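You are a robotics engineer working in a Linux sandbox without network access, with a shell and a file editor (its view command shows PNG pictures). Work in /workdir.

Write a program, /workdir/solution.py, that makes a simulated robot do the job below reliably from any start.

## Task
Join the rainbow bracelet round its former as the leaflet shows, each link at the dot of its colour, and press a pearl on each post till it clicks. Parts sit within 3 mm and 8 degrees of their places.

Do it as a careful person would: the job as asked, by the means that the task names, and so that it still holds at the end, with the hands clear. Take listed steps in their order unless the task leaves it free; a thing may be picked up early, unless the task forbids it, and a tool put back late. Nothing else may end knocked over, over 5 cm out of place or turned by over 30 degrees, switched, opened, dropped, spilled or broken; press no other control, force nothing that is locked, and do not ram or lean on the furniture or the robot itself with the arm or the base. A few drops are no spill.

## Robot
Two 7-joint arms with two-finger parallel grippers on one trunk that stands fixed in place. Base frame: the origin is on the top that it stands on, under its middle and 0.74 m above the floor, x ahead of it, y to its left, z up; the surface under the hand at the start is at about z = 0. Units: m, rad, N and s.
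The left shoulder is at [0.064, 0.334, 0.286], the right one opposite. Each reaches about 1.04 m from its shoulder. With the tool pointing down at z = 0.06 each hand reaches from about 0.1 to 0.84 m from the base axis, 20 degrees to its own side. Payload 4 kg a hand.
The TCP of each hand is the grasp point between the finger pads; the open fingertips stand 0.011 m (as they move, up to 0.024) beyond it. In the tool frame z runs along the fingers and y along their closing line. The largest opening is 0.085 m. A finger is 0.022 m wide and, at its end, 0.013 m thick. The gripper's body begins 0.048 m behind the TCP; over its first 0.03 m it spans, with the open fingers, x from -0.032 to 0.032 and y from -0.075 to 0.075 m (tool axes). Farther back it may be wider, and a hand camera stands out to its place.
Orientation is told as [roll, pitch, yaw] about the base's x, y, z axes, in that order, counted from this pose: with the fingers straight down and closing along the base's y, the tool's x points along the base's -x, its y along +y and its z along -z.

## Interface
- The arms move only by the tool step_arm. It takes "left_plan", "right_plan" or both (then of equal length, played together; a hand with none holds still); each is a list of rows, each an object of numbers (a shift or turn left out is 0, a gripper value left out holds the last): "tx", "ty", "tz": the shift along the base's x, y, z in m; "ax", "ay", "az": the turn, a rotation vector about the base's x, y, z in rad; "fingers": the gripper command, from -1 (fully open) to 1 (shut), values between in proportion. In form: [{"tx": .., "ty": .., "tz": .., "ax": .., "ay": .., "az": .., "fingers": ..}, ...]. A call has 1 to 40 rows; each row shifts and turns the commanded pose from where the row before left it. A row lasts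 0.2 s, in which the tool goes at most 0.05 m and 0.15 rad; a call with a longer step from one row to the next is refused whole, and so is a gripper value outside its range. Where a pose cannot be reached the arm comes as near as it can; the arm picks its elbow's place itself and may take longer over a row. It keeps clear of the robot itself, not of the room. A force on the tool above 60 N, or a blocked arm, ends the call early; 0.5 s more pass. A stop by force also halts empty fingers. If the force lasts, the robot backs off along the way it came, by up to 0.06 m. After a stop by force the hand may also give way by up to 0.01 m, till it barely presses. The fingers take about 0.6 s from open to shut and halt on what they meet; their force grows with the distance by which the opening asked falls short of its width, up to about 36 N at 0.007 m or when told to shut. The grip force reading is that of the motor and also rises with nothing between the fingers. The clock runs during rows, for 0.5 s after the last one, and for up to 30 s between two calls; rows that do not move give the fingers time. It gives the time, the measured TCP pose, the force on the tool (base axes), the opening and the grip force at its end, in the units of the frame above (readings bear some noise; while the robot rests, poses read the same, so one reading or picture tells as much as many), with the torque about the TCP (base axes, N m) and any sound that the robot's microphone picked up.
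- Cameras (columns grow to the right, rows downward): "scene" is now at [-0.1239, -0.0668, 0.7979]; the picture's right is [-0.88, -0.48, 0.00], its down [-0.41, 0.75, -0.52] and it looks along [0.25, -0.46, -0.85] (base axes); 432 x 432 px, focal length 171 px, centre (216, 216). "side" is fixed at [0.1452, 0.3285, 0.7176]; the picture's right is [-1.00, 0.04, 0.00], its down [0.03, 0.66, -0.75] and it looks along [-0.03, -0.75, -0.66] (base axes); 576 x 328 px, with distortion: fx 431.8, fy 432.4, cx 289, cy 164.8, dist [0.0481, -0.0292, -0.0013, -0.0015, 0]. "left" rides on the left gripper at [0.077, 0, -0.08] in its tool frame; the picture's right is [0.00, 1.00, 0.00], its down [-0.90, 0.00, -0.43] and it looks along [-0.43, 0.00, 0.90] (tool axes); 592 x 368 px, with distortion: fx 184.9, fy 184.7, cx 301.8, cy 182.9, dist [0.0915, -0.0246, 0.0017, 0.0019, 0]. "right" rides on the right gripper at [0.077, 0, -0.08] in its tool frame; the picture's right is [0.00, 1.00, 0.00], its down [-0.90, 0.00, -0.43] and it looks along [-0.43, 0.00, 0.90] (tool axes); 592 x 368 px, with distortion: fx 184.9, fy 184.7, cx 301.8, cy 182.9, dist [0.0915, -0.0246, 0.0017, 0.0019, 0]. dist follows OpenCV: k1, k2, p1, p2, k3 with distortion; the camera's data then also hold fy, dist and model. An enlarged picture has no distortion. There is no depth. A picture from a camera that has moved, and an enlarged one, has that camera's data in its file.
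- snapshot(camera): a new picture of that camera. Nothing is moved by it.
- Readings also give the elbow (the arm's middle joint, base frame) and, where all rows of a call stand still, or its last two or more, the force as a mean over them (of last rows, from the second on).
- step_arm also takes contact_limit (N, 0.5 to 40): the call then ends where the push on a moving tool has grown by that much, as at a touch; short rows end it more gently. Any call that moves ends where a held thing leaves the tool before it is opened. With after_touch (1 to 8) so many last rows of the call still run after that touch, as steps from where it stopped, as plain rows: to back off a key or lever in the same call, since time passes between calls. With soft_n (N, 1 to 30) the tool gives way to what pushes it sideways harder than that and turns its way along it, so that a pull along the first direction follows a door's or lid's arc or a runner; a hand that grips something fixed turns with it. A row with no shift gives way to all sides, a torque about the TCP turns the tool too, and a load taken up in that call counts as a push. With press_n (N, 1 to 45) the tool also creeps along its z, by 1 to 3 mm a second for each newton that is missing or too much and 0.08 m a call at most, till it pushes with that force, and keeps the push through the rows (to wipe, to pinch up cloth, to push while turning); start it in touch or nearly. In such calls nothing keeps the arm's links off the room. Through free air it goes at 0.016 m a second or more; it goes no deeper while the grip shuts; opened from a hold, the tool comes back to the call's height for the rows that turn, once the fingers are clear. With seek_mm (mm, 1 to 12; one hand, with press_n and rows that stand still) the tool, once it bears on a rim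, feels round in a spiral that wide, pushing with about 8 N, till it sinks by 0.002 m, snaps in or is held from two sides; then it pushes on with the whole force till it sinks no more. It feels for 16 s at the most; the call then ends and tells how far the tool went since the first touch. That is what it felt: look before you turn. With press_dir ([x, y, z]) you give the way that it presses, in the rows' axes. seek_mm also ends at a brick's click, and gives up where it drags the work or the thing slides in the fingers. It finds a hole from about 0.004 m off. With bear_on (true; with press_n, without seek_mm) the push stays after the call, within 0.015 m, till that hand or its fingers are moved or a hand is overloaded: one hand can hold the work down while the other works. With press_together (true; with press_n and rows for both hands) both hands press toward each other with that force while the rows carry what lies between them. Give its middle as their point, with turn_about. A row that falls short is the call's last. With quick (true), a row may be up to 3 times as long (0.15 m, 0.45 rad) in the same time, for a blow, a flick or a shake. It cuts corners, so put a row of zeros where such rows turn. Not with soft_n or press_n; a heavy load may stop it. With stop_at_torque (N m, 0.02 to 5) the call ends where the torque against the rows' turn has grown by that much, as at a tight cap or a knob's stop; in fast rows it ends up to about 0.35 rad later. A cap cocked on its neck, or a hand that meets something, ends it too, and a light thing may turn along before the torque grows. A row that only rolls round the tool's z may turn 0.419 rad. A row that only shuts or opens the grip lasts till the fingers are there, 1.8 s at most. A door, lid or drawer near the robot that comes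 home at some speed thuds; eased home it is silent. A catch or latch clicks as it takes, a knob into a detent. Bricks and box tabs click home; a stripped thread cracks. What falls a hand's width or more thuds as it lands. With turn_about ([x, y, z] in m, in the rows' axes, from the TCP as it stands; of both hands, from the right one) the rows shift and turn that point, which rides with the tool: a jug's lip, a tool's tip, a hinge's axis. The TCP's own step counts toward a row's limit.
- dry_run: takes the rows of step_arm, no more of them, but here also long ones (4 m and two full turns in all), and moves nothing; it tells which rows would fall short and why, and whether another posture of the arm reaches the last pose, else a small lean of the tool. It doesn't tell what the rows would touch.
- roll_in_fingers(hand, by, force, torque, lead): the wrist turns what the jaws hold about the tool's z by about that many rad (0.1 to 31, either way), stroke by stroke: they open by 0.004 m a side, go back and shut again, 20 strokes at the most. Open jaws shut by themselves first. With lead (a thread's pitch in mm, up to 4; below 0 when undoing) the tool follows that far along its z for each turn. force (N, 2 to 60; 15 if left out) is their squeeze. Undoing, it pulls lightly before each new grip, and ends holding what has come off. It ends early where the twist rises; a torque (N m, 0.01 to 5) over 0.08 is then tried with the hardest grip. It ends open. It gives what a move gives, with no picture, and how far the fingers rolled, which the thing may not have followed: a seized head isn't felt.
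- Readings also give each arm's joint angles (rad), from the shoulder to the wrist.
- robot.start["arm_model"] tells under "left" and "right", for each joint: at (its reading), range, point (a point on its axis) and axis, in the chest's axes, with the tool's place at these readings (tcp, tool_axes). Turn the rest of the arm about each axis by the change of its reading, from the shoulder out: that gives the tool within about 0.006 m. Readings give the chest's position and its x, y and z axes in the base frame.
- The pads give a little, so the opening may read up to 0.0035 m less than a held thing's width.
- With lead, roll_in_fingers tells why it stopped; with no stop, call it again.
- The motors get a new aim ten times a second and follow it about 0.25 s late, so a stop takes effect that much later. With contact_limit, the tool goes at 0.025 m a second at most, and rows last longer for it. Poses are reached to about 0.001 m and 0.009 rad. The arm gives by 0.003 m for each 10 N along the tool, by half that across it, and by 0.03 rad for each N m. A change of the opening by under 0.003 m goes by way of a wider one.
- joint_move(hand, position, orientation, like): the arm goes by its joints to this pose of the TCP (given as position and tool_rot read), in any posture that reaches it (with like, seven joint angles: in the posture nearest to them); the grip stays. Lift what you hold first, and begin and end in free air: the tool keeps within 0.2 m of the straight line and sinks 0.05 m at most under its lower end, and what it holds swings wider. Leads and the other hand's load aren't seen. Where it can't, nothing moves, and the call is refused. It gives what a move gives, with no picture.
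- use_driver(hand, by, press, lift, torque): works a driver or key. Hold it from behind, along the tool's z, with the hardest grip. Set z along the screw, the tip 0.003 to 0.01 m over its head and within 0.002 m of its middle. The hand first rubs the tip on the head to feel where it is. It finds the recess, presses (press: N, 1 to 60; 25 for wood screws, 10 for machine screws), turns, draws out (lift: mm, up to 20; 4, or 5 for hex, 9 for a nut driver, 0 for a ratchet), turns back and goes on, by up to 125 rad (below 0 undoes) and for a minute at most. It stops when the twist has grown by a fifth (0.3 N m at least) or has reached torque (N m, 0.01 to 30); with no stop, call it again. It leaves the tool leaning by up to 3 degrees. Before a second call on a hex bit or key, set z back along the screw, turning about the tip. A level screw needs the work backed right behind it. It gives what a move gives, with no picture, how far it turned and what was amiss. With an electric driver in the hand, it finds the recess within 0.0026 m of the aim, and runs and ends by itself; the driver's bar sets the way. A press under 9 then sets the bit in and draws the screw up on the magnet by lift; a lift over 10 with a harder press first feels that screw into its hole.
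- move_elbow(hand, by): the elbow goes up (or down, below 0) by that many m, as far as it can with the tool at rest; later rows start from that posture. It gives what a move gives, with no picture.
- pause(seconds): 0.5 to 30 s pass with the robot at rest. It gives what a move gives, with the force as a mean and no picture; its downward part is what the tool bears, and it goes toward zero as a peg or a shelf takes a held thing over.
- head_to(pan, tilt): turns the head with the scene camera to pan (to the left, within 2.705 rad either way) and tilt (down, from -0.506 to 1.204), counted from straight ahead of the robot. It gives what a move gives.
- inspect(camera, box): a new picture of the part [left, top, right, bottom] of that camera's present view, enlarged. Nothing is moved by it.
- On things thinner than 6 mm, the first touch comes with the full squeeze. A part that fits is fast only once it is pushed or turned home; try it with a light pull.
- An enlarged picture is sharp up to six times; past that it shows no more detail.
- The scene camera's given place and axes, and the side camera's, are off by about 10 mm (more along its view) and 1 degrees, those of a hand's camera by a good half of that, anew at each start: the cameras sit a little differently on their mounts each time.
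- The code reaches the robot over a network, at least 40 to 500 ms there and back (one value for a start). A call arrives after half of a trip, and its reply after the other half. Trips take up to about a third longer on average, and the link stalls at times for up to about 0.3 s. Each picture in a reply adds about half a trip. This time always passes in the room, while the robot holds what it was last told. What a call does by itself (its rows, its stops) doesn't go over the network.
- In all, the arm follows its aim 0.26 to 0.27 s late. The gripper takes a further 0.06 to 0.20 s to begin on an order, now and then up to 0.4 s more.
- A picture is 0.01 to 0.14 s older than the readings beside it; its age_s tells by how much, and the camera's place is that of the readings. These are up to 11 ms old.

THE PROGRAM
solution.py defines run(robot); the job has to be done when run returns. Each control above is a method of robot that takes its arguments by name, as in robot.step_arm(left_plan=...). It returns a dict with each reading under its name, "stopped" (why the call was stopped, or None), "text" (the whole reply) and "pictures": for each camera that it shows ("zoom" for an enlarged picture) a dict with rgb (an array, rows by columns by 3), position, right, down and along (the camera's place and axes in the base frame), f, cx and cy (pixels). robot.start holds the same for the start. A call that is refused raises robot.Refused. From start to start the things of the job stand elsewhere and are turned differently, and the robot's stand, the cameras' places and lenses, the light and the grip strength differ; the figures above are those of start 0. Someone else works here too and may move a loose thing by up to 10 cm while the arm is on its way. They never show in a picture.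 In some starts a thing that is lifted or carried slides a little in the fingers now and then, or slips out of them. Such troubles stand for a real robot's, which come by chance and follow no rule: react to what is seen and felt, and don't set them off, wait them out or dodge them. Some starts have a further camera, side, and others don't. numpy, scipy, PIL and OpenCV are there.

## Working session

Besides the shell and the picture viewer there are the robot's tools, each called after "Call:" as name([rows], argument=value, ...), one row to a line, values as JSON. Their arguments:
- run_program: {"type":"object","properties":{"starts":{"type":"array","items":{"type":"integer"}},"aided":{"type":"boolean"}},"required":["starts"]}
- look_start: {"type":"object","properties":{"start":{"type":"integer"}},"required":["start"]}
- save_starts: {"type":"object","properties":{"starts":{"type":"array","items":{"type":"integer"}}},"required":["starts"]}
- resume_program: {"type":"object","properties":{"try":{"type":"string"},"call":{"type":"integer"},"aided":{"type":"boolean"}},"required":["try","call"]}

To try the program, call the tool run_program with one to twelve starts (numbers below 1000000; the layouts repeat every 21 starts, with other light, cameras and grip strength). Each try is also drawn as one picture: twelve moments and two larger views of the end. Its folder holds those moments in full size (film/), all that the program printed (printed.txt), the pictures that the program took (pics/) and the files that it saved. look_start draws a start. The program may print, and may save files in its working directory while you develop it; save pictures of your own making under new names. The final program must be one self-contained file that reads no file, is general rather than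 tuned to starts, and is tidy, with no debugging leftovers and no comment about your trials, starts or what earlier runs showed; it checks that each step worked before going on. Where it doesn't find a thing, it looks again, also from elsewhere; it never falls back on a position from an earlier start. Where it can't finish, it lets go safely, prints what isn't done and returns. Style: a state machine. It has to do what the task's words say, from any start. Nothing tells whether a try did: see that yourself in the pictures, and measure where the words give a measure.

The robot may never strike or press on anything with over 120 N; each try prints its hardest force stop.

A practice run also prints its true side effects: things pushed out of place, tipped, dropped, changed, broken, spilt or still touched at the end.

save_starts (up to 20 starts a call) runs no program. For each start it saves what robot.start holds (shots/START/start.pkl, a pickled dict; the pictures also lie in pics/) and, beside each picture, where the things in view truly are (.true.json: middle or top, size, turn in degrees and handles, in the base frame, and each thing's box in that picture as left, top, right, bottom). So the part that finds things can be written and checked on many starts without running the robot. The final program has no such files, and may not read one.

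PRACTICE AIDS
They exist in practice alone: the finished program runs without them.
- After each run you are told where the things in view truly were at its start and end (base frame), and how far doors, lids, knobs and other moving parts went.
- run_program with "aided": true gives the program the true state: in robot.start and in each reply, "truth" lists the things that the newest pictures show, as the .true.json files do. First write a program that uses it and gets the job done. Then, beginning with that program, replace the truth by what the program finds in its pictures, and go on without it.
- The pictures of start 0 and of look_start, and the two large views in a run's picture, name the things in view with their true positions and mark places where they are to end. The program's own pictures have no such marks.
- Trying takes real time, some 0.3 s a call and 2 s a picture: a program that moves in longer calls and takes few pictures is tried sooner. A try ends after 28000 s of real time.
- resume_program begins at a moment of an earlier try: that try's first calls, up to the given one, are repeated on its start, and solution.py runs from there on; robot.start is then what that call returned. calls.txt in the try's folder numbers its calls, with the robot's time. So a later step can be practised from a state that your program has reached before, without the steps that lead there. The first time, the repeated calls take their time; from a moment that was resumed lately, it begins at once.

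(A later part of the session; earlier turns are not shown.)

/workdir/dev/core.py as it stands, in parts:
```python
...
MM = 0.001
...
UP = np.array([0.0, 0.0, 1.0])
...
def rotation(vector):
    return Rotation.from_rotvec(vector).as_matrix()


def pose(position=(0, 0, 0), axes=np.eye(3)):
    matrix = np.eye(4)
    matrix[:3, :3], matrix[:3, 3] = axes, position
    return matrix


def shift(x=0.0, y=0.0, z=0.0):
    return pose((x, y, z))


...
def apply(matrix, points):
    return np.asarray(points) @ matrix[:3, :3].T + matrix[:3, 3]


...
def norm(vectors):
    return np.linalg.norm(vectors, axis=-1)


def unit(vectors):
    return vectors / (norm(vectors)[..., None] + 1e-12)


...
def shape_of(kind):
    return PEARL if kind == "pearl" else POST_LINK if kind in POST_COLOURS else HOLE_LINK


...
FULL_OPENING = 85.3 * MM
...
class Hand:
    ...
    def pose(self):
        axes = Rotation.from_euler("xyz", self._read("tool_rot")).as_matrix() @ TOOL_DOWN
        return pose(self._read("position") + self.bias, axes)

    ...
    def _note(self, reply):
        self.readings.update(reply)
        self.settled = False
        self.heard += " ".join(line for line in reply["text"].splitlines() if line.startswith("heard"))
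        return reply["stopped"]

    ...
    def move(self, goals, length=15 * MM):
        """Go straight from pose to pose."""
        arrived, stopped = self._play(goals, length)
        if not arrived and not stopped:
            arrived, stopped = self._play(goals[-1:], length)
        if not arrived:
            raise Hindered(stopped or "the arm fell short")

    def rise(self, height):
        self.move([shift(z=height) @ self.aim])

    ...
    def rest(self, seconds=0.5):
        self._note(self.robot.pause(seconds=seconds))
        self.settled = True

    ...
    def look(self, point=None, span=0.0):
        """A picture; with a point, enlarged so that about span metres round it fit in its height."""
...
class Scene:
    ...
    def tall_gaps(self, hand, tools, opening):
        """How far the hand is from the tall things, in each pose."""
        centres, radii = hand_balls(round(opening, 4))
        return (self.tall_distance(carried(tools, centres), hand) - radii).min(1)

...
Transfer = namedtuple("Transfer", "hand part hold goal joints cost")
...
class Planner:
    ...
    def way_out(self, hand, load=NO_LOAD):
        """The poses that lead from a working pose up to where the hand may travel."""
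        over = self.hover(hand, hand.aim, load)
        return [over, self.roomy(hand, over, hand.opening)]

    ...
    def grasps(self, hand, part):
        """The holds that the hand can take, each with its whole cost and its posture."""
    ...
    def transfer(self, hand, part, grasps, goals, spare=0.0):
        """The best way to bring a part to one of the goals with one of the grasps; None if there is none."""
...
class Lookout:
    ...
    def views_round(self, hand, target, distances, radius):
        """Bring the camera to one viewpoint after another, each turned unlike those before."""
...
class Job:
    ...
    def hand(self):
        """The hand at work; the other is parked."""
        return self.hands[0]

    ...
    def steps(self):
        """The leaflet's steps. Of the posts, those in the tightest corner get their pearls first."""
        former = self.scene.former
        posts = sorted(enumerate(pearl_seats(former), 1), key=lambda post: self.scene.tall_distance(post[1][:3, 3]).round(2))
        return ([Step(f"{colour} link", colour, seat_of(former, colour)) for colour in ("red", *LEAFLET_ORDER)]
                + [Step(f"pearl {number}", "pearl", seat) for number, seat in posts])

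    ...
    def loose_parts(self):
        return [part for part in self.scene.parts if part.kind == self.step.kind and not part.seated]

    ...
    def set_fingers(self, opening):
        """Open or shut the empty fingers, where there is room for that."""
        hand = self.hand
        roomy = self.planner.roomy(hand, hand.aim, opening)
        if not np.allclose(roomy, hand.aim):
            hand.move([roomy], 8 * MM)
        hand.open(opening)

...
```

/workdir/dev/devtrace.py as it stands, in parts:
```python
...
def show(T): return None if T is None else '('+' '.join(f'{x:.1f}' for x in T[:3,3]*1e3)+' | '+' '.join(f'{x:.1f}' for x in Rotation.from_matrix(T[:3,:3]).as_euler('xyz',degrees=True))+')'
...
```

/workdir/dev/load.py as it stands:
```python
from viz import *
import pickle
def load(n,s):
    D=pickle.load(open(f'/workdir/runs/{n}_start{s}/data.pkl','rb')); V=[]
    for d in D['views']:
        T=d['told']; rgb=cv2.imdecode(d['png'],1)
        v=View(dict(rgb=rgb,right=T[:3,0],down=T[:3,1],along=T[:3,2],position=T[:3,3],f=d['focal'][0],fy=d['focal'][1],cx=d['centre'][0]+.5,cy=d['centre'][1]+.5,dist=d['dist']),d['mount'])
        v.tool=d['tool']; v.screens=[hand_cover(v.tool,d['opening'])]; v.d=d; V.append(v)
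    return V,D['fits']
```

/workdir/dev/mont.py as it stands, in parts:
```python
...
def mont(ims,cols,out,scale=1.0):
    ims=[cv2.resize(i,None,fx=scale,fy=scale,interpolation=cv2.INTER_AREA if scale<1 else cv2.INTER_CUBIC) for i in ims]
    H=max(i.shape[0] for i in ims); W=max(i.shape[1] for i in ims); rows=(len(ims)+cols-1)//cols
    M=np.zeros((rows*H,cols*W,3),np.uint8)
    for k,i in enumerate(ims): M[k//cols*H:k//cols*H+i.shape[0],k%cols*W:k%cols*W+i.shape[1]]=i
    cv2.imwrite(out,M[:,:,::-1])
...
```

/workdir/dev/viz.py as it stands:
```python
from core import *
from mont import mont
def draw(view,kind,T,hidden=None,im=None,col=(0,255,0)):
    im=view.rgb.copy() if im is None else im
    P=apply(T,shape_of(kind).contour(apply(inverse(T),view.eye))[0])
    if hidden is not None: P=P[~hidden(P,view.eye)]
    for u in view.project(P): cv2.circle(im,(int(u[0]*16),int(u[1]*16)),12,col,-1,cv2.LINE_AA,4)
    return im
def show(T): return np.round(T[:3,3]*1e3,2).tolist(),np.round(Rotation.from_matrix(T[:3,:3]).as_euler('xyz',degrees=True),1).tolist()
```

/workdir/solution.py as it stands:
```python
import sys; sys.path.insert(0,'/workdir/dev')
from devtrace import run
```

```bash
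cd /workdir/dev && cat > t19.py <<'E'
from load import *
V,F=load('026',33)
for i in (51,52,54,62,63,64,82,83):
    print('view',i,'eye',np.round(V[i].eye*1e3), show(V[i].tool))
    for t in V[i].d['truth']:
        if 'link' in t['name'] and norm(np.array(t['centre'][:2])-[.155,-.34])<.06: print('    ',{k:t[k] for k in t if k in('name','centre','yaw','size')})
    for f in F:
        if f['views'][-1]==i: print('   fit',f['kind'],f['by'],show(f['pose']),np.round(apply(f['pose'],shape_of(f['kind']).joints)*1e3,1).tolist(),round(f['score'],2))
ims=[]
for i in (51,52,62,82,83,63):
    im=V[i].rgb.copy()
    for f in F:
        if f['views'][-1]==i: draw(V[i],f['kind'],f['pose'],im=im)
    ims.append(im)
mont(ims,2,'/workdir/my/a.png',1.2)
E
python3 t19.py
```

```text
view 51 eye [ 302. -379.   85.] ([192.74, -349.38, 91.41], [179.7, 49.7, -15.1])
     {'name': 'bracelet link', 'centre': [0.192, -0.349, 0.069], 'size': [0.017, 0.048, 0.021], 'yaw': -7.0}
     {'name': 'bracelet link', 'centre': [0.165, -0.372, 0.027], 'size': [0.017, 0.048, 0.029], 'yaw': -75.0}
     {'name': 'bracelet link', 'centre': [0.123, -0.331, 0.027], 'size': [0.017, 0.048, 0.029], 'yaw': 165.0}
     {'name': 'starter link', 'centre': [0.179, -0.316, 0.027], 'size': [0.017, 0.048, 0.029], 'yaw': 45.0}
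   fit orange find_in_fingers ([186.13, -346.96, 58.56], [-0.1, -2.5, -13.9]) [[181.8, -364.4, 58.6], [190.4, -329.5, 58.5]] 0.86
view 52 eye [ 302. -379.   85.] ([192.74, -349.39, 91.41], [179.7, 49.7, -15.1])
     {'name': 'bracelet link', 'centre': [0.192, -0.349, 0.069], 'size': [0.017, 0.048, 0.021], 'yaw': -7.0}
     {'name': 'bracelet link', 'centre': [0.165, -0.372, 0.027], 'size': [0.017, 0.048, 0.029], 'yaw': -75.0}
     {'name': 'bracelet link', 'centre': [0.123, -0.331, 0.027], 'size': [0.017, 0.048, 0.029], 'yaw': 165.0}
     {'name': 'starter link', 'centre': [0.179, -0.316, 0.027], 'size': [0.017, 0.048, 0.029], 'yaw': 45.0}
   fit red measure_seated ([176.91, -317.32, 11.9], [-0.2, 0.3, 45.1]) [[189.7, -330.0, 12.0], [164.2, -304.6, 11.8]] 0.8
   fit yellow measure_seated ([162.94, -370.23, 12.25], [-0.6, -0.0, -75.0]) [[145.6, -374.9, 12.4], [180.3, -365.6, 12.1]] 0.81
   fit blue measure_seated ([125.16, -331.71, 12.15], [0.4, -0.6, 165.3]) [[129.7, -314.3, 12.0], [120.6, -349.1, 12.3]] 0.59
view 54 eye [ 302. -381.   79.] ([193.76, -350.64, 90.73], [-179.9, 52.3, -15.2])
     {'name': 'bracelet link', 'centre': [0.192, -0.349, 0.069], 'size': [0.017, 0.048, 0.021], 'yaw': -8.0}
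     {'name': 'bracelet link', 'centre': [0.165, -0.372, 0.027], 'size': [0.017, 0.048, 0.029], 'yaw': -75.0}
     {'name': 'bracelet link', 'centre': [0.123, -0.331, 0.027], 'size': [0.017, 0.048, 0.029], 'yaw': 165.0}
     {'name': 'starter link', 'centre': [0.18, -0.316, 0.027], 'size': [0.017, 0.048, 0.029], 'yaw': 45.0}
   fit red measure_seated ([176.93, -317.3, 11.7], [0.1, 0.4, 45.3]) [[189.7, -330.0, 11.7], [164.1, -304.6, 11.7]] 0.8
   fit yellow measure_seated ([162.67, -370.39, 12.01], [-1.2, -0.1, -74.9]) [[145.3, -375.1, 12.4], [180.0, -365.7, 11.6]] 0.82
   fit blue measure_seated ([125.18, -331.89, 12.04], [0.7, -0.8, 165.5]) [[129.7, -314.5, 11.8], [120.7, -349.3, 12.3]] 0.59
view 62 eye [ 301. -379.   79.] ([192.31, -349.91, 90.67], [-179.9, 52.2, -14.8])
     {'name': 'bracelet link', 'centre': [0.19, -0.349, 0.069], 'size': [0.017, 0.048, 0.021], 'yaw': -7.0}
     {'name': 'bracelet link', 'centre': [0.165, -0.372, 0.027], 'size': [0.017, 0.048, 0.029], 'yaw': -75.0}
     {'name': 'bracelet link', 'centre': [0.123, -0.331, 0.027], 'size': [0.017, 0.048, 0.029], 'yaw': 165.0}
     {'name': 'starter link', 'centre': [0.18, -0.316, 0.027], 'size': [0.017, 0.048, 0.029], 'yaw': 45.0}
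   fit red measure_seated ([176.61, -317.21, 11.72], [0.2, 0.4, 45.3]) [[189.4, -329.9, 11.7], [163.8, -304.6, 11.8]] 0.81
   fit yellow measure_seated ([162.14, -370.32, 11.98], [-1.4, 0.1, -74.9]) [[144.8, -375.0, 12.4], [179.5, -365.6, 11.5]] 0.8
   fit blue measure_seated ([125.27, -331.84, 12.19], [0.5, -1.0, 165.2]) [[129.9, -314.4, 12.0], [120.7, -349.2, 12.3]] 0.58
view 63 eye [ 218. -375.  212.] ([223.49, -379.11, 98.47], [-179.7, -40.0, 149.8])
     {'name': 'bracelet link', 'centre': [0.165, -0.372, 0.027], 'size': [0.017, 0.048, 0.029], 'yaw': -75.0}
     {'name': 'bracelet link', 'centre': [0.123, -0.331, 0.027], 'size': [0.017, 0.048, 0.029], 'yaw': 165.0}
     {'name': 'starter link', 'centre': [0.179, -0.315, 0.027], 'size': [0.017, 0.048, 0.029], 'yaw': 45.0}
view 64 eye [ 156. -468.  176.] ([156.12, -435.85, 67.1], [179.6, -59.9, 90.3])
     {'name': 'bracelet link', 'centre': [0.165, -0.372, 0.027], 'size': [0.017, 0.048, 0.029], 'yaw': -75.0}
     {'name': 'bracelet link', 'centre': [0.123, -0.331, 0.027], 'size': [0.017, 0.048, 0.029], 'yaw': 165.0}
     {'name': 'starter link', 'centre': [0.179, -0.315, 0.027], 'size': [0.017, 0.048, 0.029], 'yaw': 45.0}
   fit red measure_seated ([177.87, -317.72, 12.27], [-0.4, 0.2, 44.6]) [[190.5, -330.5, 12.4], [165.2, -304.9, 12.2]] 0.76
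   fit blue measure_seated ([125.62, -331.63, 12.41], [0.0, -0.4, 164.8]) [[130.3, -314.3, 12.4], [120.9, -349.0, 12.4]] 0.74
   fit yellow measure_seated ([163.94, -369.94, 12.34], [0.1, 0.6, -75.3]) [[146.5, -374.5, 12.3], [181.3, -365.4, 12.4]] 0.84
view 82 eye [ 296. -377.  126.] ([190.72, -349.08, 93.52], [-180.0, 30.0, -14.4])
     {'name': 'bracelet link', 'centre': [0.189, -0.348, 0.07], 'size': [0.017, 0.048, 0.021], 'yaw': -14.0}
     {'name': 'bracelet link', 'centre': [0.165, -0.372, 0.027], 'size': [0.017, 0.048, 0.029], 'yaw': -75.0}
     {'name': 'bracelet link', 'centre': [0.123, -0.331, 0.027], 'size': [0.017, 0.048, 0.029], 'yaw': 165.0}
     {'name': 'starter link', 'centre': [0.179, -0.315, 0.027], 'size': [0.017, 0.048, 0.029], 'yaw': 45.0}
   fit orange find_in_fingers ([185.38, -347.6, 59.19], [-0.2, -0.2, -14.2]) [[181.0, -365.0, 59.3], [189.8, -330.1, 59.1]] 0.9
view 83 eye [ 296. -377.  126.] ([190.72, -349.08, 93.51], [-180.0, 30.0, -14.4])
     {'name': 'bracelet link', 'centre': [0.189, -0.348, 0.07], 'size': [0.017, 0.048, 0.021], 'yaw': -14.0}
     {'name': 'bracelet link', 'centre': [0.165, -0.372, 0.027], 'size': [0.017, 0.048, 0.029], 'yaw': -75.0}
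     {'name': 'bracelet link', 'centre': [0.123, -0.331, 0.027], 'size': [0.017, 0.048, 0.029], 'yaw': 165.0}
     {'name': 'starter link', 'centre': [0.179, -0.315, 0.027], 'size': [0.017, 0.048, 0.029], 'yaw': 45.0}
   fit red measure_seated ([177.81, -317.56, 12.04], [-0.3, 0.4, 44.7]) [[190.5, -330.4, 12.1], [165.1, -304.8, 11.9]] 0.75
   fit yellow measure_seated ([163.9, -369.96, 12.25], [-0.1, 0.4, -75.2]) [[146.5, -374.5, 12.3], [181.3, -365.4, 12.2]] 0.82
   fit blue measure_seated ([125.61, -331.61, 12.35], [-0.0, -0.4, 164.8]) [[130.3, -314.2, 12.4], [120.9, -349.0, 12.3]] 0.67
```

View /workdir/my/a.png

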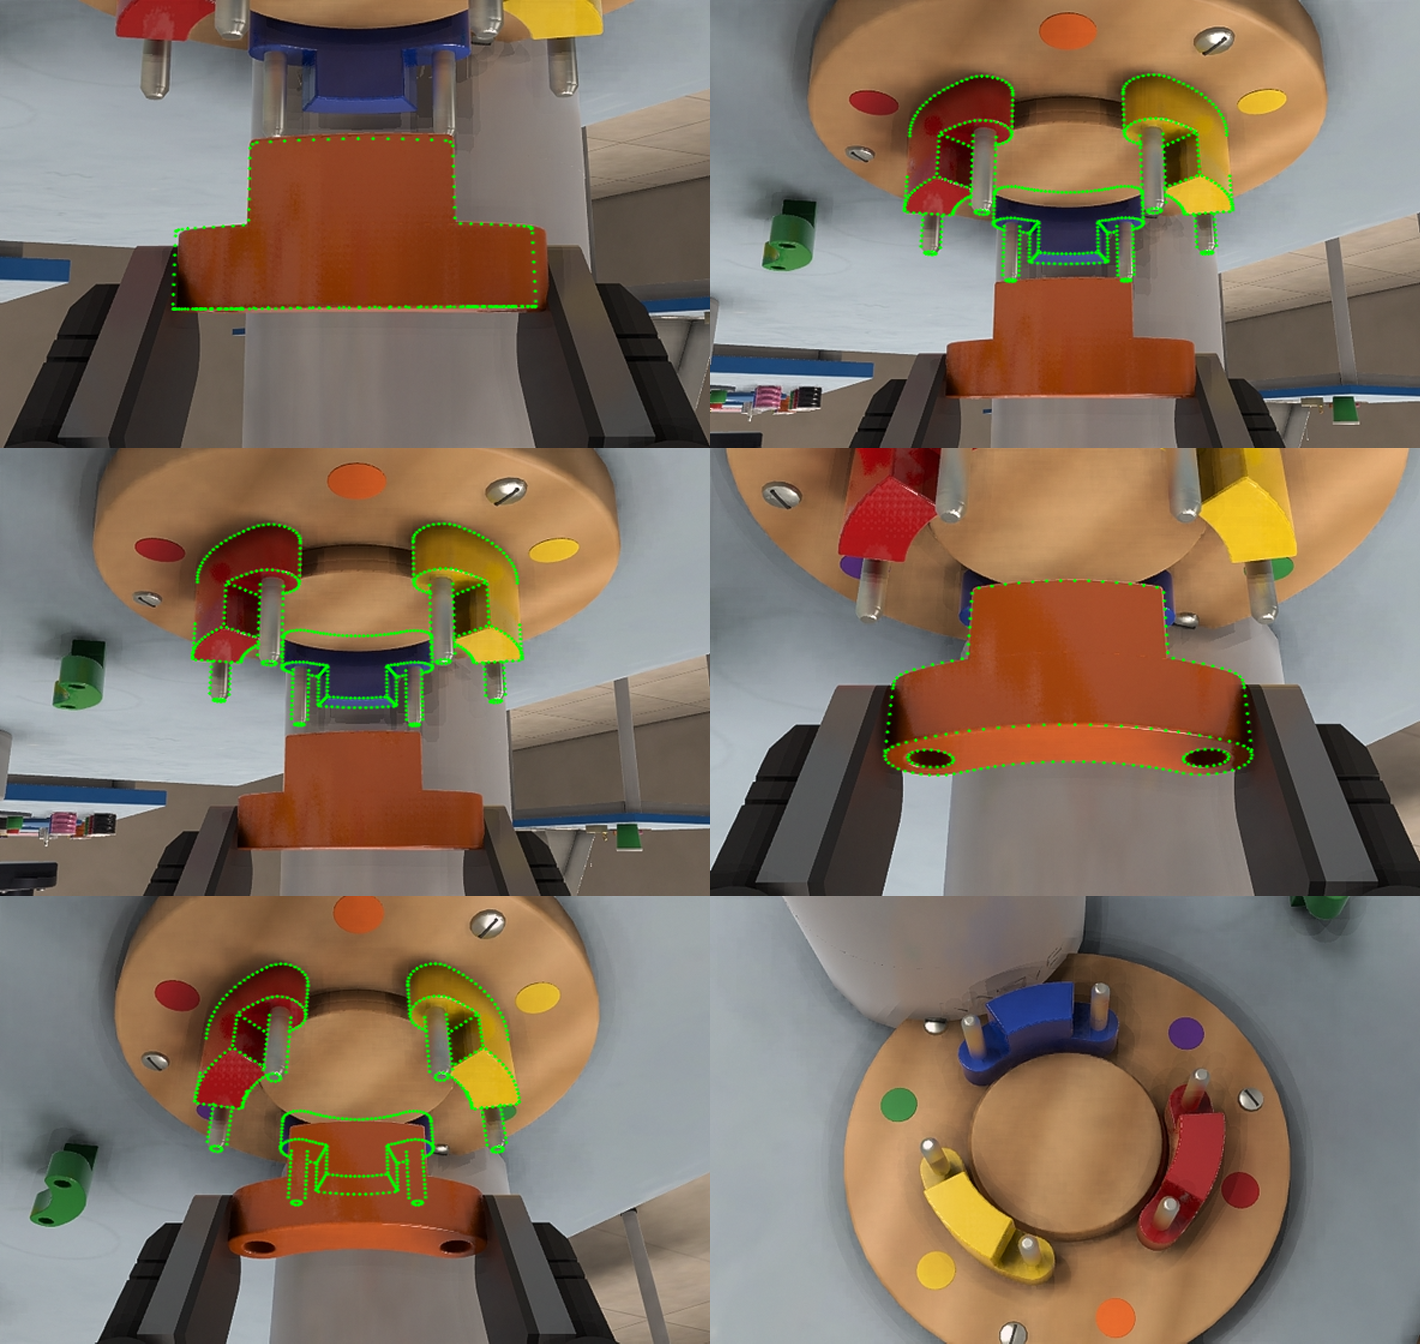

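```bash
cd /workdir && nproc; grep -E "identify pearl|examine|SEARCH|plan|again" runs/026_start33/log.txt | cut -c1-150 | sed -n '1,200p' | awk 'NR<=22 || NR>62' | head -85
```

```text
2
  56.9 c29 SEARCH l blue link
  66.0 c39   identify pearl (245.6 -218.3 5.2 | -0.1 0.0 -0.0) True v13 [0.99]
  66.0 c40   identify pearl (272.2 -260.8 5.2 | -0.1 -0.0 0.0) True v14 [0.98]
  66.0 c41   identify pearl (298.7 -303.3 5.2 | -0.1 -0.0 0.0) True v15 [0.96]
  66.0 c42   identify pearl (325.3 -345.7 5.2 | -0.0 -0.0 0.0) True v16 [0.94]
  66.0 c43   identify pearl (351.8 -388.2 5.2 | -0.0 -0.0 0.0) True v17 [0.94]
  66.0 c44   identify pearl (378.4 -430.5 5.2 | -0.0 -0.0 0.0) True v18 [0.91]
  90.2 c51   examine orange None v20 [0.35 0.09 0.18 0.19 0.24 0.14 0.09 0.07]
  99.4 c55   plan right seat w41 tilt 5 lean 40 drop 0 cost 7.36 11.0s
 185.9 c86   plan right seat w41 tilt 5 lean 40 drop 0 cost 7.17 10.8s
 207.3 c91   again (100.4 -432.1 -0.0 | 0.2 -0.3 82.3) was (99.9 -432.2 0.1 | 0.0 0.2 82.4) v30 [0.84]
 232.5 c102   plan left seat w14 tilt 0 lean 10 drop 0 cost 2.38 5.8s
 247.9 c105   plan left seat w14 tilt 0 lean 10 drop 0 cost 2.39 3.0s
 269.5 c113   again (114.9 -154.0 0.1 | 0.1 0.0 71.7) was (114.8 -153.6 0.1 | -0.1 0.0 71.7) v33 [0.81]
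 303.1 c127 SEARCH l yellow link
 316.9 c138   identify pearl (272.5 -260.6 5.2 | 0.0 -0.0 -0.0) True v41 [0.99]
 316.9 c139   identify pearl (246.0 -218.1 5.2 | 0.0 -0.0 -0.0) True v42 [0.99]
 316.9 c140   identify pearl (299.2 -303.1 5.2 | -0.0 -0.1 0.0) True v43 [0.98]
 316.9 c141   identify pearl (352.4 -388.1 5.2 | -0.0 -0.0 0.0) True v44 [0.97]
 316.9 c142   identify pearl (325.8 -345.7 5.2 | -0.0 -0.0 0.0) True v45 [0.98]
 316.9 c143   identify pearl (378.9 -430.6 5.2 | -0.0 -0.0 0.0) True v46 [0.97]
 316.9 c143   plan left seat w14 tilt 0 lean 10 drop 0 cost 3.48 5.7s
1147.1 c481   no plan 9.1s
1147.1 c481 SEARCH l pearl 3
1165.5 c487   identify pearl (165.5 -303.1 12.6 | -0.1 0.0 -0.0) False v130 [0.69]
1176.0 c493   examine pearl (164.8 -304.4 13.4 | 1.0 0.4 -0.2) v132 [0.86 0.84 0.86 0.81 0.85 0.81 0.84 0.74]
1176.0 c493   no plan 9.0s
1176.0 c493 SEARCH l pearl 3
1193.9 c498   identify pearl (165.7 -303.5 12.6 | -0.1 0.0 -0.0) False v134 [0.68]
1205.0 c504   examine pearl (169.4 -304.8 18.5 | 154.6 89.8 -26.6) v136 [0.81 0.77 0.70 0.76 0.82 0.78 0.85 0.78]
1205.0 c504   no plan 8.8s
1205.0 c504 SEARCH l pearl 3
1222.9 c509   identify pearl (165.5 -303.2 12.6 | -0.1 0.0 -0.0) False v138 [0.67]
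1233.4 c515   examine pearl (164.2 -304.4 25.0 | 177.9 -9.0 0.0) v140 [0.89 0.90 0.86 0.84 0.85 0.84 0.85 0.82]
1233.4 c515   no plan 9.5s
1233.4 c515 SEARCH l pearl 3
1251.9 c520   identify pearl (165.6 -303.4 12.6 | -0.1 0.0 -0.0) False v142 [0.68]
1262.3 c526   examine pearl (164.6 -304.5 12.9 | 0.2 0.2 -0.0) v144 [0.98 0.89 0.83 0.96 0.91 0.95 0.96 0.92]
1262.3 c526   no plan 9.6s
1262.3 c526 SEARCH l pearl 3
1280.8 c531   identify pearl (165.8 -303.4 12.6 | -0.1 0.0 -0.0) False v146 [0.69]
1291.1 c537   examine pearl (164.7 -304.5 23.8 | 179.8 0.2 0.0) v148 [0.97 0.97 0.92 0.96 0.91 0.95 0.94 0.91]
1291.1 c537   no plan 9.8s
1291.1 c537 SEARCH l pearl 3
1310.1 c542   identify pearl (165.6 -303.5 12.6 | -0.1 0.0 -0.0) False v150 [0.70]
1320.3 c548   examine pearl (160.3 -301.8 18.5 | 177.0 87.6 135.4) v152 [0.45 0.54 0.40 0.52 0.39 0.52 0.44 0.52]
1320.3 c548   no plan 10.4s
1320.3 c548 SEARCH l pearl 3
1339.6 c553   identify pearl (192.3 -330.8 12.6 | 0.0 0.1 0.0) False v154 [0.75]
1355.0 c560   examine pearl (186.4 -327.3 16.6 | 2.3 81.3 -38.5) v156 [0.83 0.84 0.84 0.57 0.48 0.80 0.82 0.59]
1355.0 c560   no plan 10.1s
1355.0 c560 SEARCH l pearl 3
1378.8 c566   identify pearl (192.2 -330.6 12.6 | 0.0 0.1 0.0) False v158 [0.73]
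1394.0 c573   examine pearl (191.2 -330.5 13.2 | -0.9 -1.6 -0.4) v160 [0.78 0.54 0.52 0.39 0.48 0.61 0.59 0.55]
1394.0 c573   no plan 9.9s
1394.0 c573 SEARCH l pearl 3
1417.7 c579   identify pearl (192.2 -330.6 12.6 | -0.0 0.1 -0.0) False v162 [0.76]
1433.1 c586   examine pearl (184.8 -330.3 16.8 | -178.1 83.0 -178.0) v164 [0.83 0.84 0.86 0.64 0.51 0.53 0.83 0.58]
1433.1 c586   no plan 10.1s
1433.1 c586 SEARCH l pearl 3
1457.0 c592   identify pearl (192.1 -330.9 12.6 | 0.0 0.1 0.0) False v166 [0.74]
1472.7 c599   examine pearl (189.7 -325.0 16.4 | -172.0 86.3 98.6) v168 [0.78 0.83 0.57 0.52 0.48 0.59 0.53 0.58]
1472.7 c599   no plan 10.5s
1472.7 c599 SEARCH l pearl 3
1497.2 c605   identify pearl (165.6 -303.4 12.6 | -0.1 0.0 -0.0) False v170 [0.69]
1507.5 c611   examine pearl (164.7 -304.8 25.8 | -177.2 0.4 -0.1) v172 [0.82 0.90 0.77 0.86 0.85 0.86 0.74 0.85]
1507.5 c611   no plan 11.0s
1507.5 c611 SEARCH l pearl 3
1527.5 c616   identify pearl (192.1 -330.6 12.6 | 0.0 0.1 0.0) False v174 [0.77]
1542.8 c623   examine pearl (190.9 -330.4 13.4 | -2.7 3.0 -0.7) v176 [0.80 0.76 0.53 0.35 0.54 0.55 0.54 0.61]
```

```bash
cd /workdir/dev && grep -n -B12 -A12 "left the tool" ../runs/021_start31/log.txt | cut -c1-170 | head -50; cat > t20.py <<'E'
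from load import *
V,F=load('021',31)
seen=set()
for i,v in enumerate(V):
    for t in v.d['truth']:
        if 'pearl cap' in t['name']:
            k=str(t['centre'])
            if k not in seen and i>50: print(i,{k:t[k] for k in t if k!='name'})
            seen.add(k)
E
python3 t20.py | cut -c1-220 | head -30
```

```text
46- 150.6 c75   in fingers moved [-0.4  0.4  0.5] [-0.4 -0.2 -0.2] open 41.1 v23 [0.79]
47- 150.6 c75 SET_DOWN l yellow link
48- 156.1 c76   feel 4.0 reached False off [ 0.5 -0.1  3. ] [0.2 0.1 0.1] F [-0.7 -0.6  0.7] open 41.1
49- 156.1 c76 RELEASE l yellow link
50- 159.5 c78 CHOOSE l yellow link
51- 159.5 c78   plan left seat w41 lean -50 drop 0 cost 1.55 1.0s
52- 159.5 c78 APPROACH l yellow link
53- 177.6 c84   again (37.2 -149.3 -0.2 | 0.0 -0.0 150.0) was (35.5 -148.8 -0.1 | 0.0 0.0 150.0) v24 [0.89]
54- 177.6 c84 PICK l yellow link
55- 180.7 c85   feel 4.0 reached True off [ 0.4  0.4 -0.1] [-0.  -0.1 -0. ] F [-0.1  0.7 -0.3] open 52.4
56- 182.1 c86   gripped 41.1
57- 184.3 c87 CARRY l yellow link
58: 192.5 c89     < joint_move stopped: stopped (left hand): the held thing left the tool; the commanded pose is now the measured one
59- 194.9 c89   !! Hindered the part has slipped from its grip
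60- 194.9 c89 RECOVER l yellow link
61- 196.9 c91 INSPECT_CLOSELY l yellow link
62- 207.4 c98   ring re 0.6/-0.9 bl 0.8/0.0 [25, 26] 0.73 0.82 0.5s
63- 207.4 c98 CHOOSE l yellow link
64- 207.4 c98 SEARCH l yellow link
65- 213.2 c103   identify orange (175.6 -248.5 10.2 | -0.3 -2.3 45.7) False v28 [0.42 0.36 0.47 0.42 0.19 0.14 0.42]
66- 213.2 c104   identify orange (268.4 -373.7 -0.2 | -0.1 -0.1 48.1) True v29 [0.86 0.86]
67- 213.2 c105   identify yellow (107.8 -147.3 -0.2 | 0.3 0.3 -106.1) True v30 [0.79 0.79]
68- 213.2 c106   identify green (12.7 -216.6 -0.3 | 0.2 -0.1 -148.7) True v31 [0.81 0.32]
69- 213.2 c107   identify purple (209.2 -505.1 -0.3 | 0.3 0.0 62.2) True v32 [0.81 0.81]
70- 213.2 c108   identify pearl (145.5 -62.5 4.9 | 0.0 0.0 -0.0) True v33 [0.97]
--
150- 370.9 c196   feel 4.0 reached True off [-0.1  0.2  0.5] [0.  0.1 0. ] F [-0.4  0.2 -0.3] open 48.2
151- 370.9 c196 RELEASE l purple link
152- 374.1 c198 INSPECT l purple link
153- 375.2 c200   ring re 0.1/-1.2 bl 0.3/0.1 ye 0.3/0.3 or 0.7/-0.1 gr 0.3/-0.4 pu 0.4/0.5 [59] 0.72 0.68 0.61 0.76 0.63 0.84 0.9s
154- 375.2 c200 CHOOSE l purple link
155- 375.2 c200   plan left seat w13 lean 20 drop 0 cost 1.67 3.8s
156- 375.2 c200 APPROACH l pearl 5
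157- 391.6 c205   again (249.1 -169.5 4.8 | 0.1 -0.0 -0.0) was (249.5 -170.5 4.9 | 0.0 -0.0 -0.0) v60 [0.97]
158- 391.6 c205 PICK l pearl 5
159- 394.9 c206   feel 4.0 reached True off [-0.3 -0.6 -0.5] [-0.1  0.  -0.1] F [-1.   0.   0.1] open 24.9
160- 396.4 c207   gripped 12.4
161- 398.4 c208 CARRY l pearl 5
162: 398.4 c209     < joint_move stopped: stopped (left hand): the held thing left the tool; the commanded pose is now the measured one
163- 403.2 c209   !! Hindered the part has slipped from its grip
164- 403.2 c209 RECOVER l pearl 5
165- 405.3 c211 INSPECT_CLOSELY l pearl 5
166- 418.7 c219   ring re 0.3/-0.4 bl 0.3/0.1 ye 0.3/0.3 or 0.4/0.4 gr 0.3/-0.2 pu 0.5/0.0 [61, 62] 0.63 0.64 0.73 0.80 0.66 0.70 1.5s
167- 418.7 c219 CHOOSE l pearl 5
168- 418.7 c219 SEARCH l pearl 5
169- 429.1 c225   identify pearl (285.1 -206.1 4.9 | 0.0 -0.1 -0.0) True v64 [0.98]
170- 429.1 c226   identify pearl (319.9 -242.1 4.9 | -0.0 -0.0 0.0) True v65 [0.98]
171- 429.1 c227   identify pearl (215.5 -133.9 4.9 | 0.0 -0.0 -0.0) True v66 [0.98]
172- 429.1 c228   identify pearl (146.1 -61.8 4.9 | 0.0 0.0 0.0) True v67 [0.97]
173- 429.1 c229   identify pearl (180.8 -97.7 4.9 | 0.0 -0.0 0.0) True v68 [0.98]
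61 {'centre': [0.177, -0.177, 0.006], 'size': [0.013, 0.013, 0.011], 'yaw': -34.0, 'tilt': 86, 'foot_top_z': [-0.003, 0.015]}
74 {'centre': [0.121, -0.279, 0.065], 'size': [0.013, 0.013, 0.011], 'yaw': 28.0, 'tilt': 0, 'foot_top_z': [0.059, 0.071]}
76 {'centre': [0.121, -0.278, 0.039], 'size': [0.013, 0.013, 0.011], 'yaw': 28.0, 'tilt': 0, 'foot_top_z': [0.034, 0.045]}
78 {'centre': [0.146, -0.305, 0.065], 'size': [0.013, 0.013, 0.011], 'yaw': -32.0, 'tilt': 0, 'foot_top_z': [0.059, 0.07]}
80 {'centre': [0.146, -0.304, 0.039], 'size': [0.013, 0.013, 0.011], 'yaw': -32.0, 'tilt': 0, 'foot_top_z': [0.034, 0.045]}
82 {'centre': [0.131, -0.243, 0.066], 'size': [0.013, 0.013, 0.011], 'yaw': -62.0, 'tilt': 1, 'foot_top_z': [0.06, 0.072]}
84 {'centre': [0.131, -0.243, 0.039], 'size': [0.013, 0.013, 0.011], 'yaw': -63.0, 'tilt': 0, 'foot_top_z': [0.034, 0.045]}
86 {'centre': [0.181, -0.295, 0.065], 'size': [0.013, 0.013, 0.011], 'yaw': -62.0, 'tilt': 0, 'foot_top_z': [0.059, 0.071]}
88 {'centre': [0.146, -0.303, 0.039], 'size': [0.013, 0.013, 0.011], 'yaw': -33.0, 'tilt': 0, 'foot_top_z': [0.034, 0.045]}
88 {'centre': [0.181, -0.294, 0.039], 'size': [0.013, 0.013, 0.011], 'yaw': -65.0, 'tilt': 0, 'foot_top_z': [0.034, 0.045]}
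96 {'centre': [0.165, -0.233, 0.065], 'size': [0.013, 0.013, 0.011], 'yaw': -61.0, 'tilt': 0, 'foot_top_z': [0.059, 0.071]}
98 {'centre': [0.165, -0.234, 0.039], 'size': [0.013, 0.013, 0.011], 'yaw': -61.0, 'tilt': 0, 'foot_top_z': [0.034, 0.045]}
98 {'centre': [0.13, -0.243, 0.039], 'size': [0.013, 0.013, 0.011], 'yaw': -62.0, 'tilt': 0, 'foot_top_z': [0.034, 0.045]}
```

```bash
cd /workdir/dev && cat > ex3.py <<'E'
"""practice experiment: drop every loose part once, then photograph the fallen parts"""
import sys; sys.path.insert(0,'/workdir/dev')
import core, devtrace
from core import *
def run(robot):
    rng=np.random.default_rng(int(robot.start['pictures']['scene']['rgb'].sum())); todo=[]; S=dict(searched=False)
    def choose(s):
        sc,h=s.scene,s.hand
        if not S['searched']:
            S['searched']=True; s.step=s.steps()[1]; s.set_fingers(FULL_OPENING); s.lookout.search(h,s.loose_parts())
            todo.extend([p for p in sc.pearls+list(sc.links.values()) if not p.seated and p.pose is not None])
        while todo:
            p=todo.pop(0); g=s.planner.grasps(h,p)
            if not g: continue
            hold=min(g,key=lambda x:x.cost+rng.uniform(0,.6)); s.transfer=Transfer(h,p,hold,None,hold.joints,0); return s.approach
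        return s.check_all
    def carry(s):
        h,p=s.hand,s.transfer.part; h.rise(0.012)
        for k in range(30):
            d=unit((s.scene.centre-h.pose[:3,3])*[1,1,0]); d=rotation(UP*rng.normal()*(.4+.1*k))@d*0.016; n=rng.integers(2,5)
            if s.scene.tall_gaps(h,np.array([shift(*d*m)@h.aim for m in range(1,n+4)]),0.06).min()>0.01: break
        else: d=np.zeros(3)
        row=dict(tx=d[0],ty=d[1]); f=float(1-2*(h.opening+0.008)/FULL_OPENING)
        h.grip_width=None; h._note(s.robot.step_arm(**{h.side+'_plan':[row]*int(n)+[dict(row,fingers=f)]+[row]*2+[{}]})); h.aim=h.pose
        p.pose=None; return s.choose
    def search(s): return s.choose
    def recover(s):
        s.hand.grip_width=None; s.hand.rest(); s.hand.aim=s.hand.pose; s.hand.move(s.planner.way_out(s.hand),6*MM); return s.choose
    def check_all(s):
        h,sc=s.hand,s.scene; s.set_fingers(FULL_OPENING); T={}
        for _ in s.lookout.views_round(h,sc.centre,(0.4,0.4,0.4),0.15):
            h.look()
            for t in h.readings['truth']:
                if t['name'] in('pearl cap','bracelet link') and all(norm(np.array(t['centre'])-k)>.004 for k in T): T[tuple(t['centre'])]=t
        for c,t in T.items():
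            print(t['name'],c,t['yaw'],t.get('tilt')); c=np.array(c)
            h.look(c,0.09)
        for c,t in T.items():
            c=np.array(c)
            if not t.get('tilt') or c[2]<-.01: continue
            for _ in s.lookout.views_round(h,c,(0.2,)*(3 if 'pearl' in t['name'] else 2),0.02): h.look(c,0.07)
        return None
    for f in (choose,carry,search,recover,check_all): setattr(Job,f.__name__,f)
    devtrace.run(robot)
E
cd .. && printf "import sys; sys.path.insert(0,'/workdir/dev')\nfrom ex3 import run\n" > solution.py
```

```text
(no output)
```

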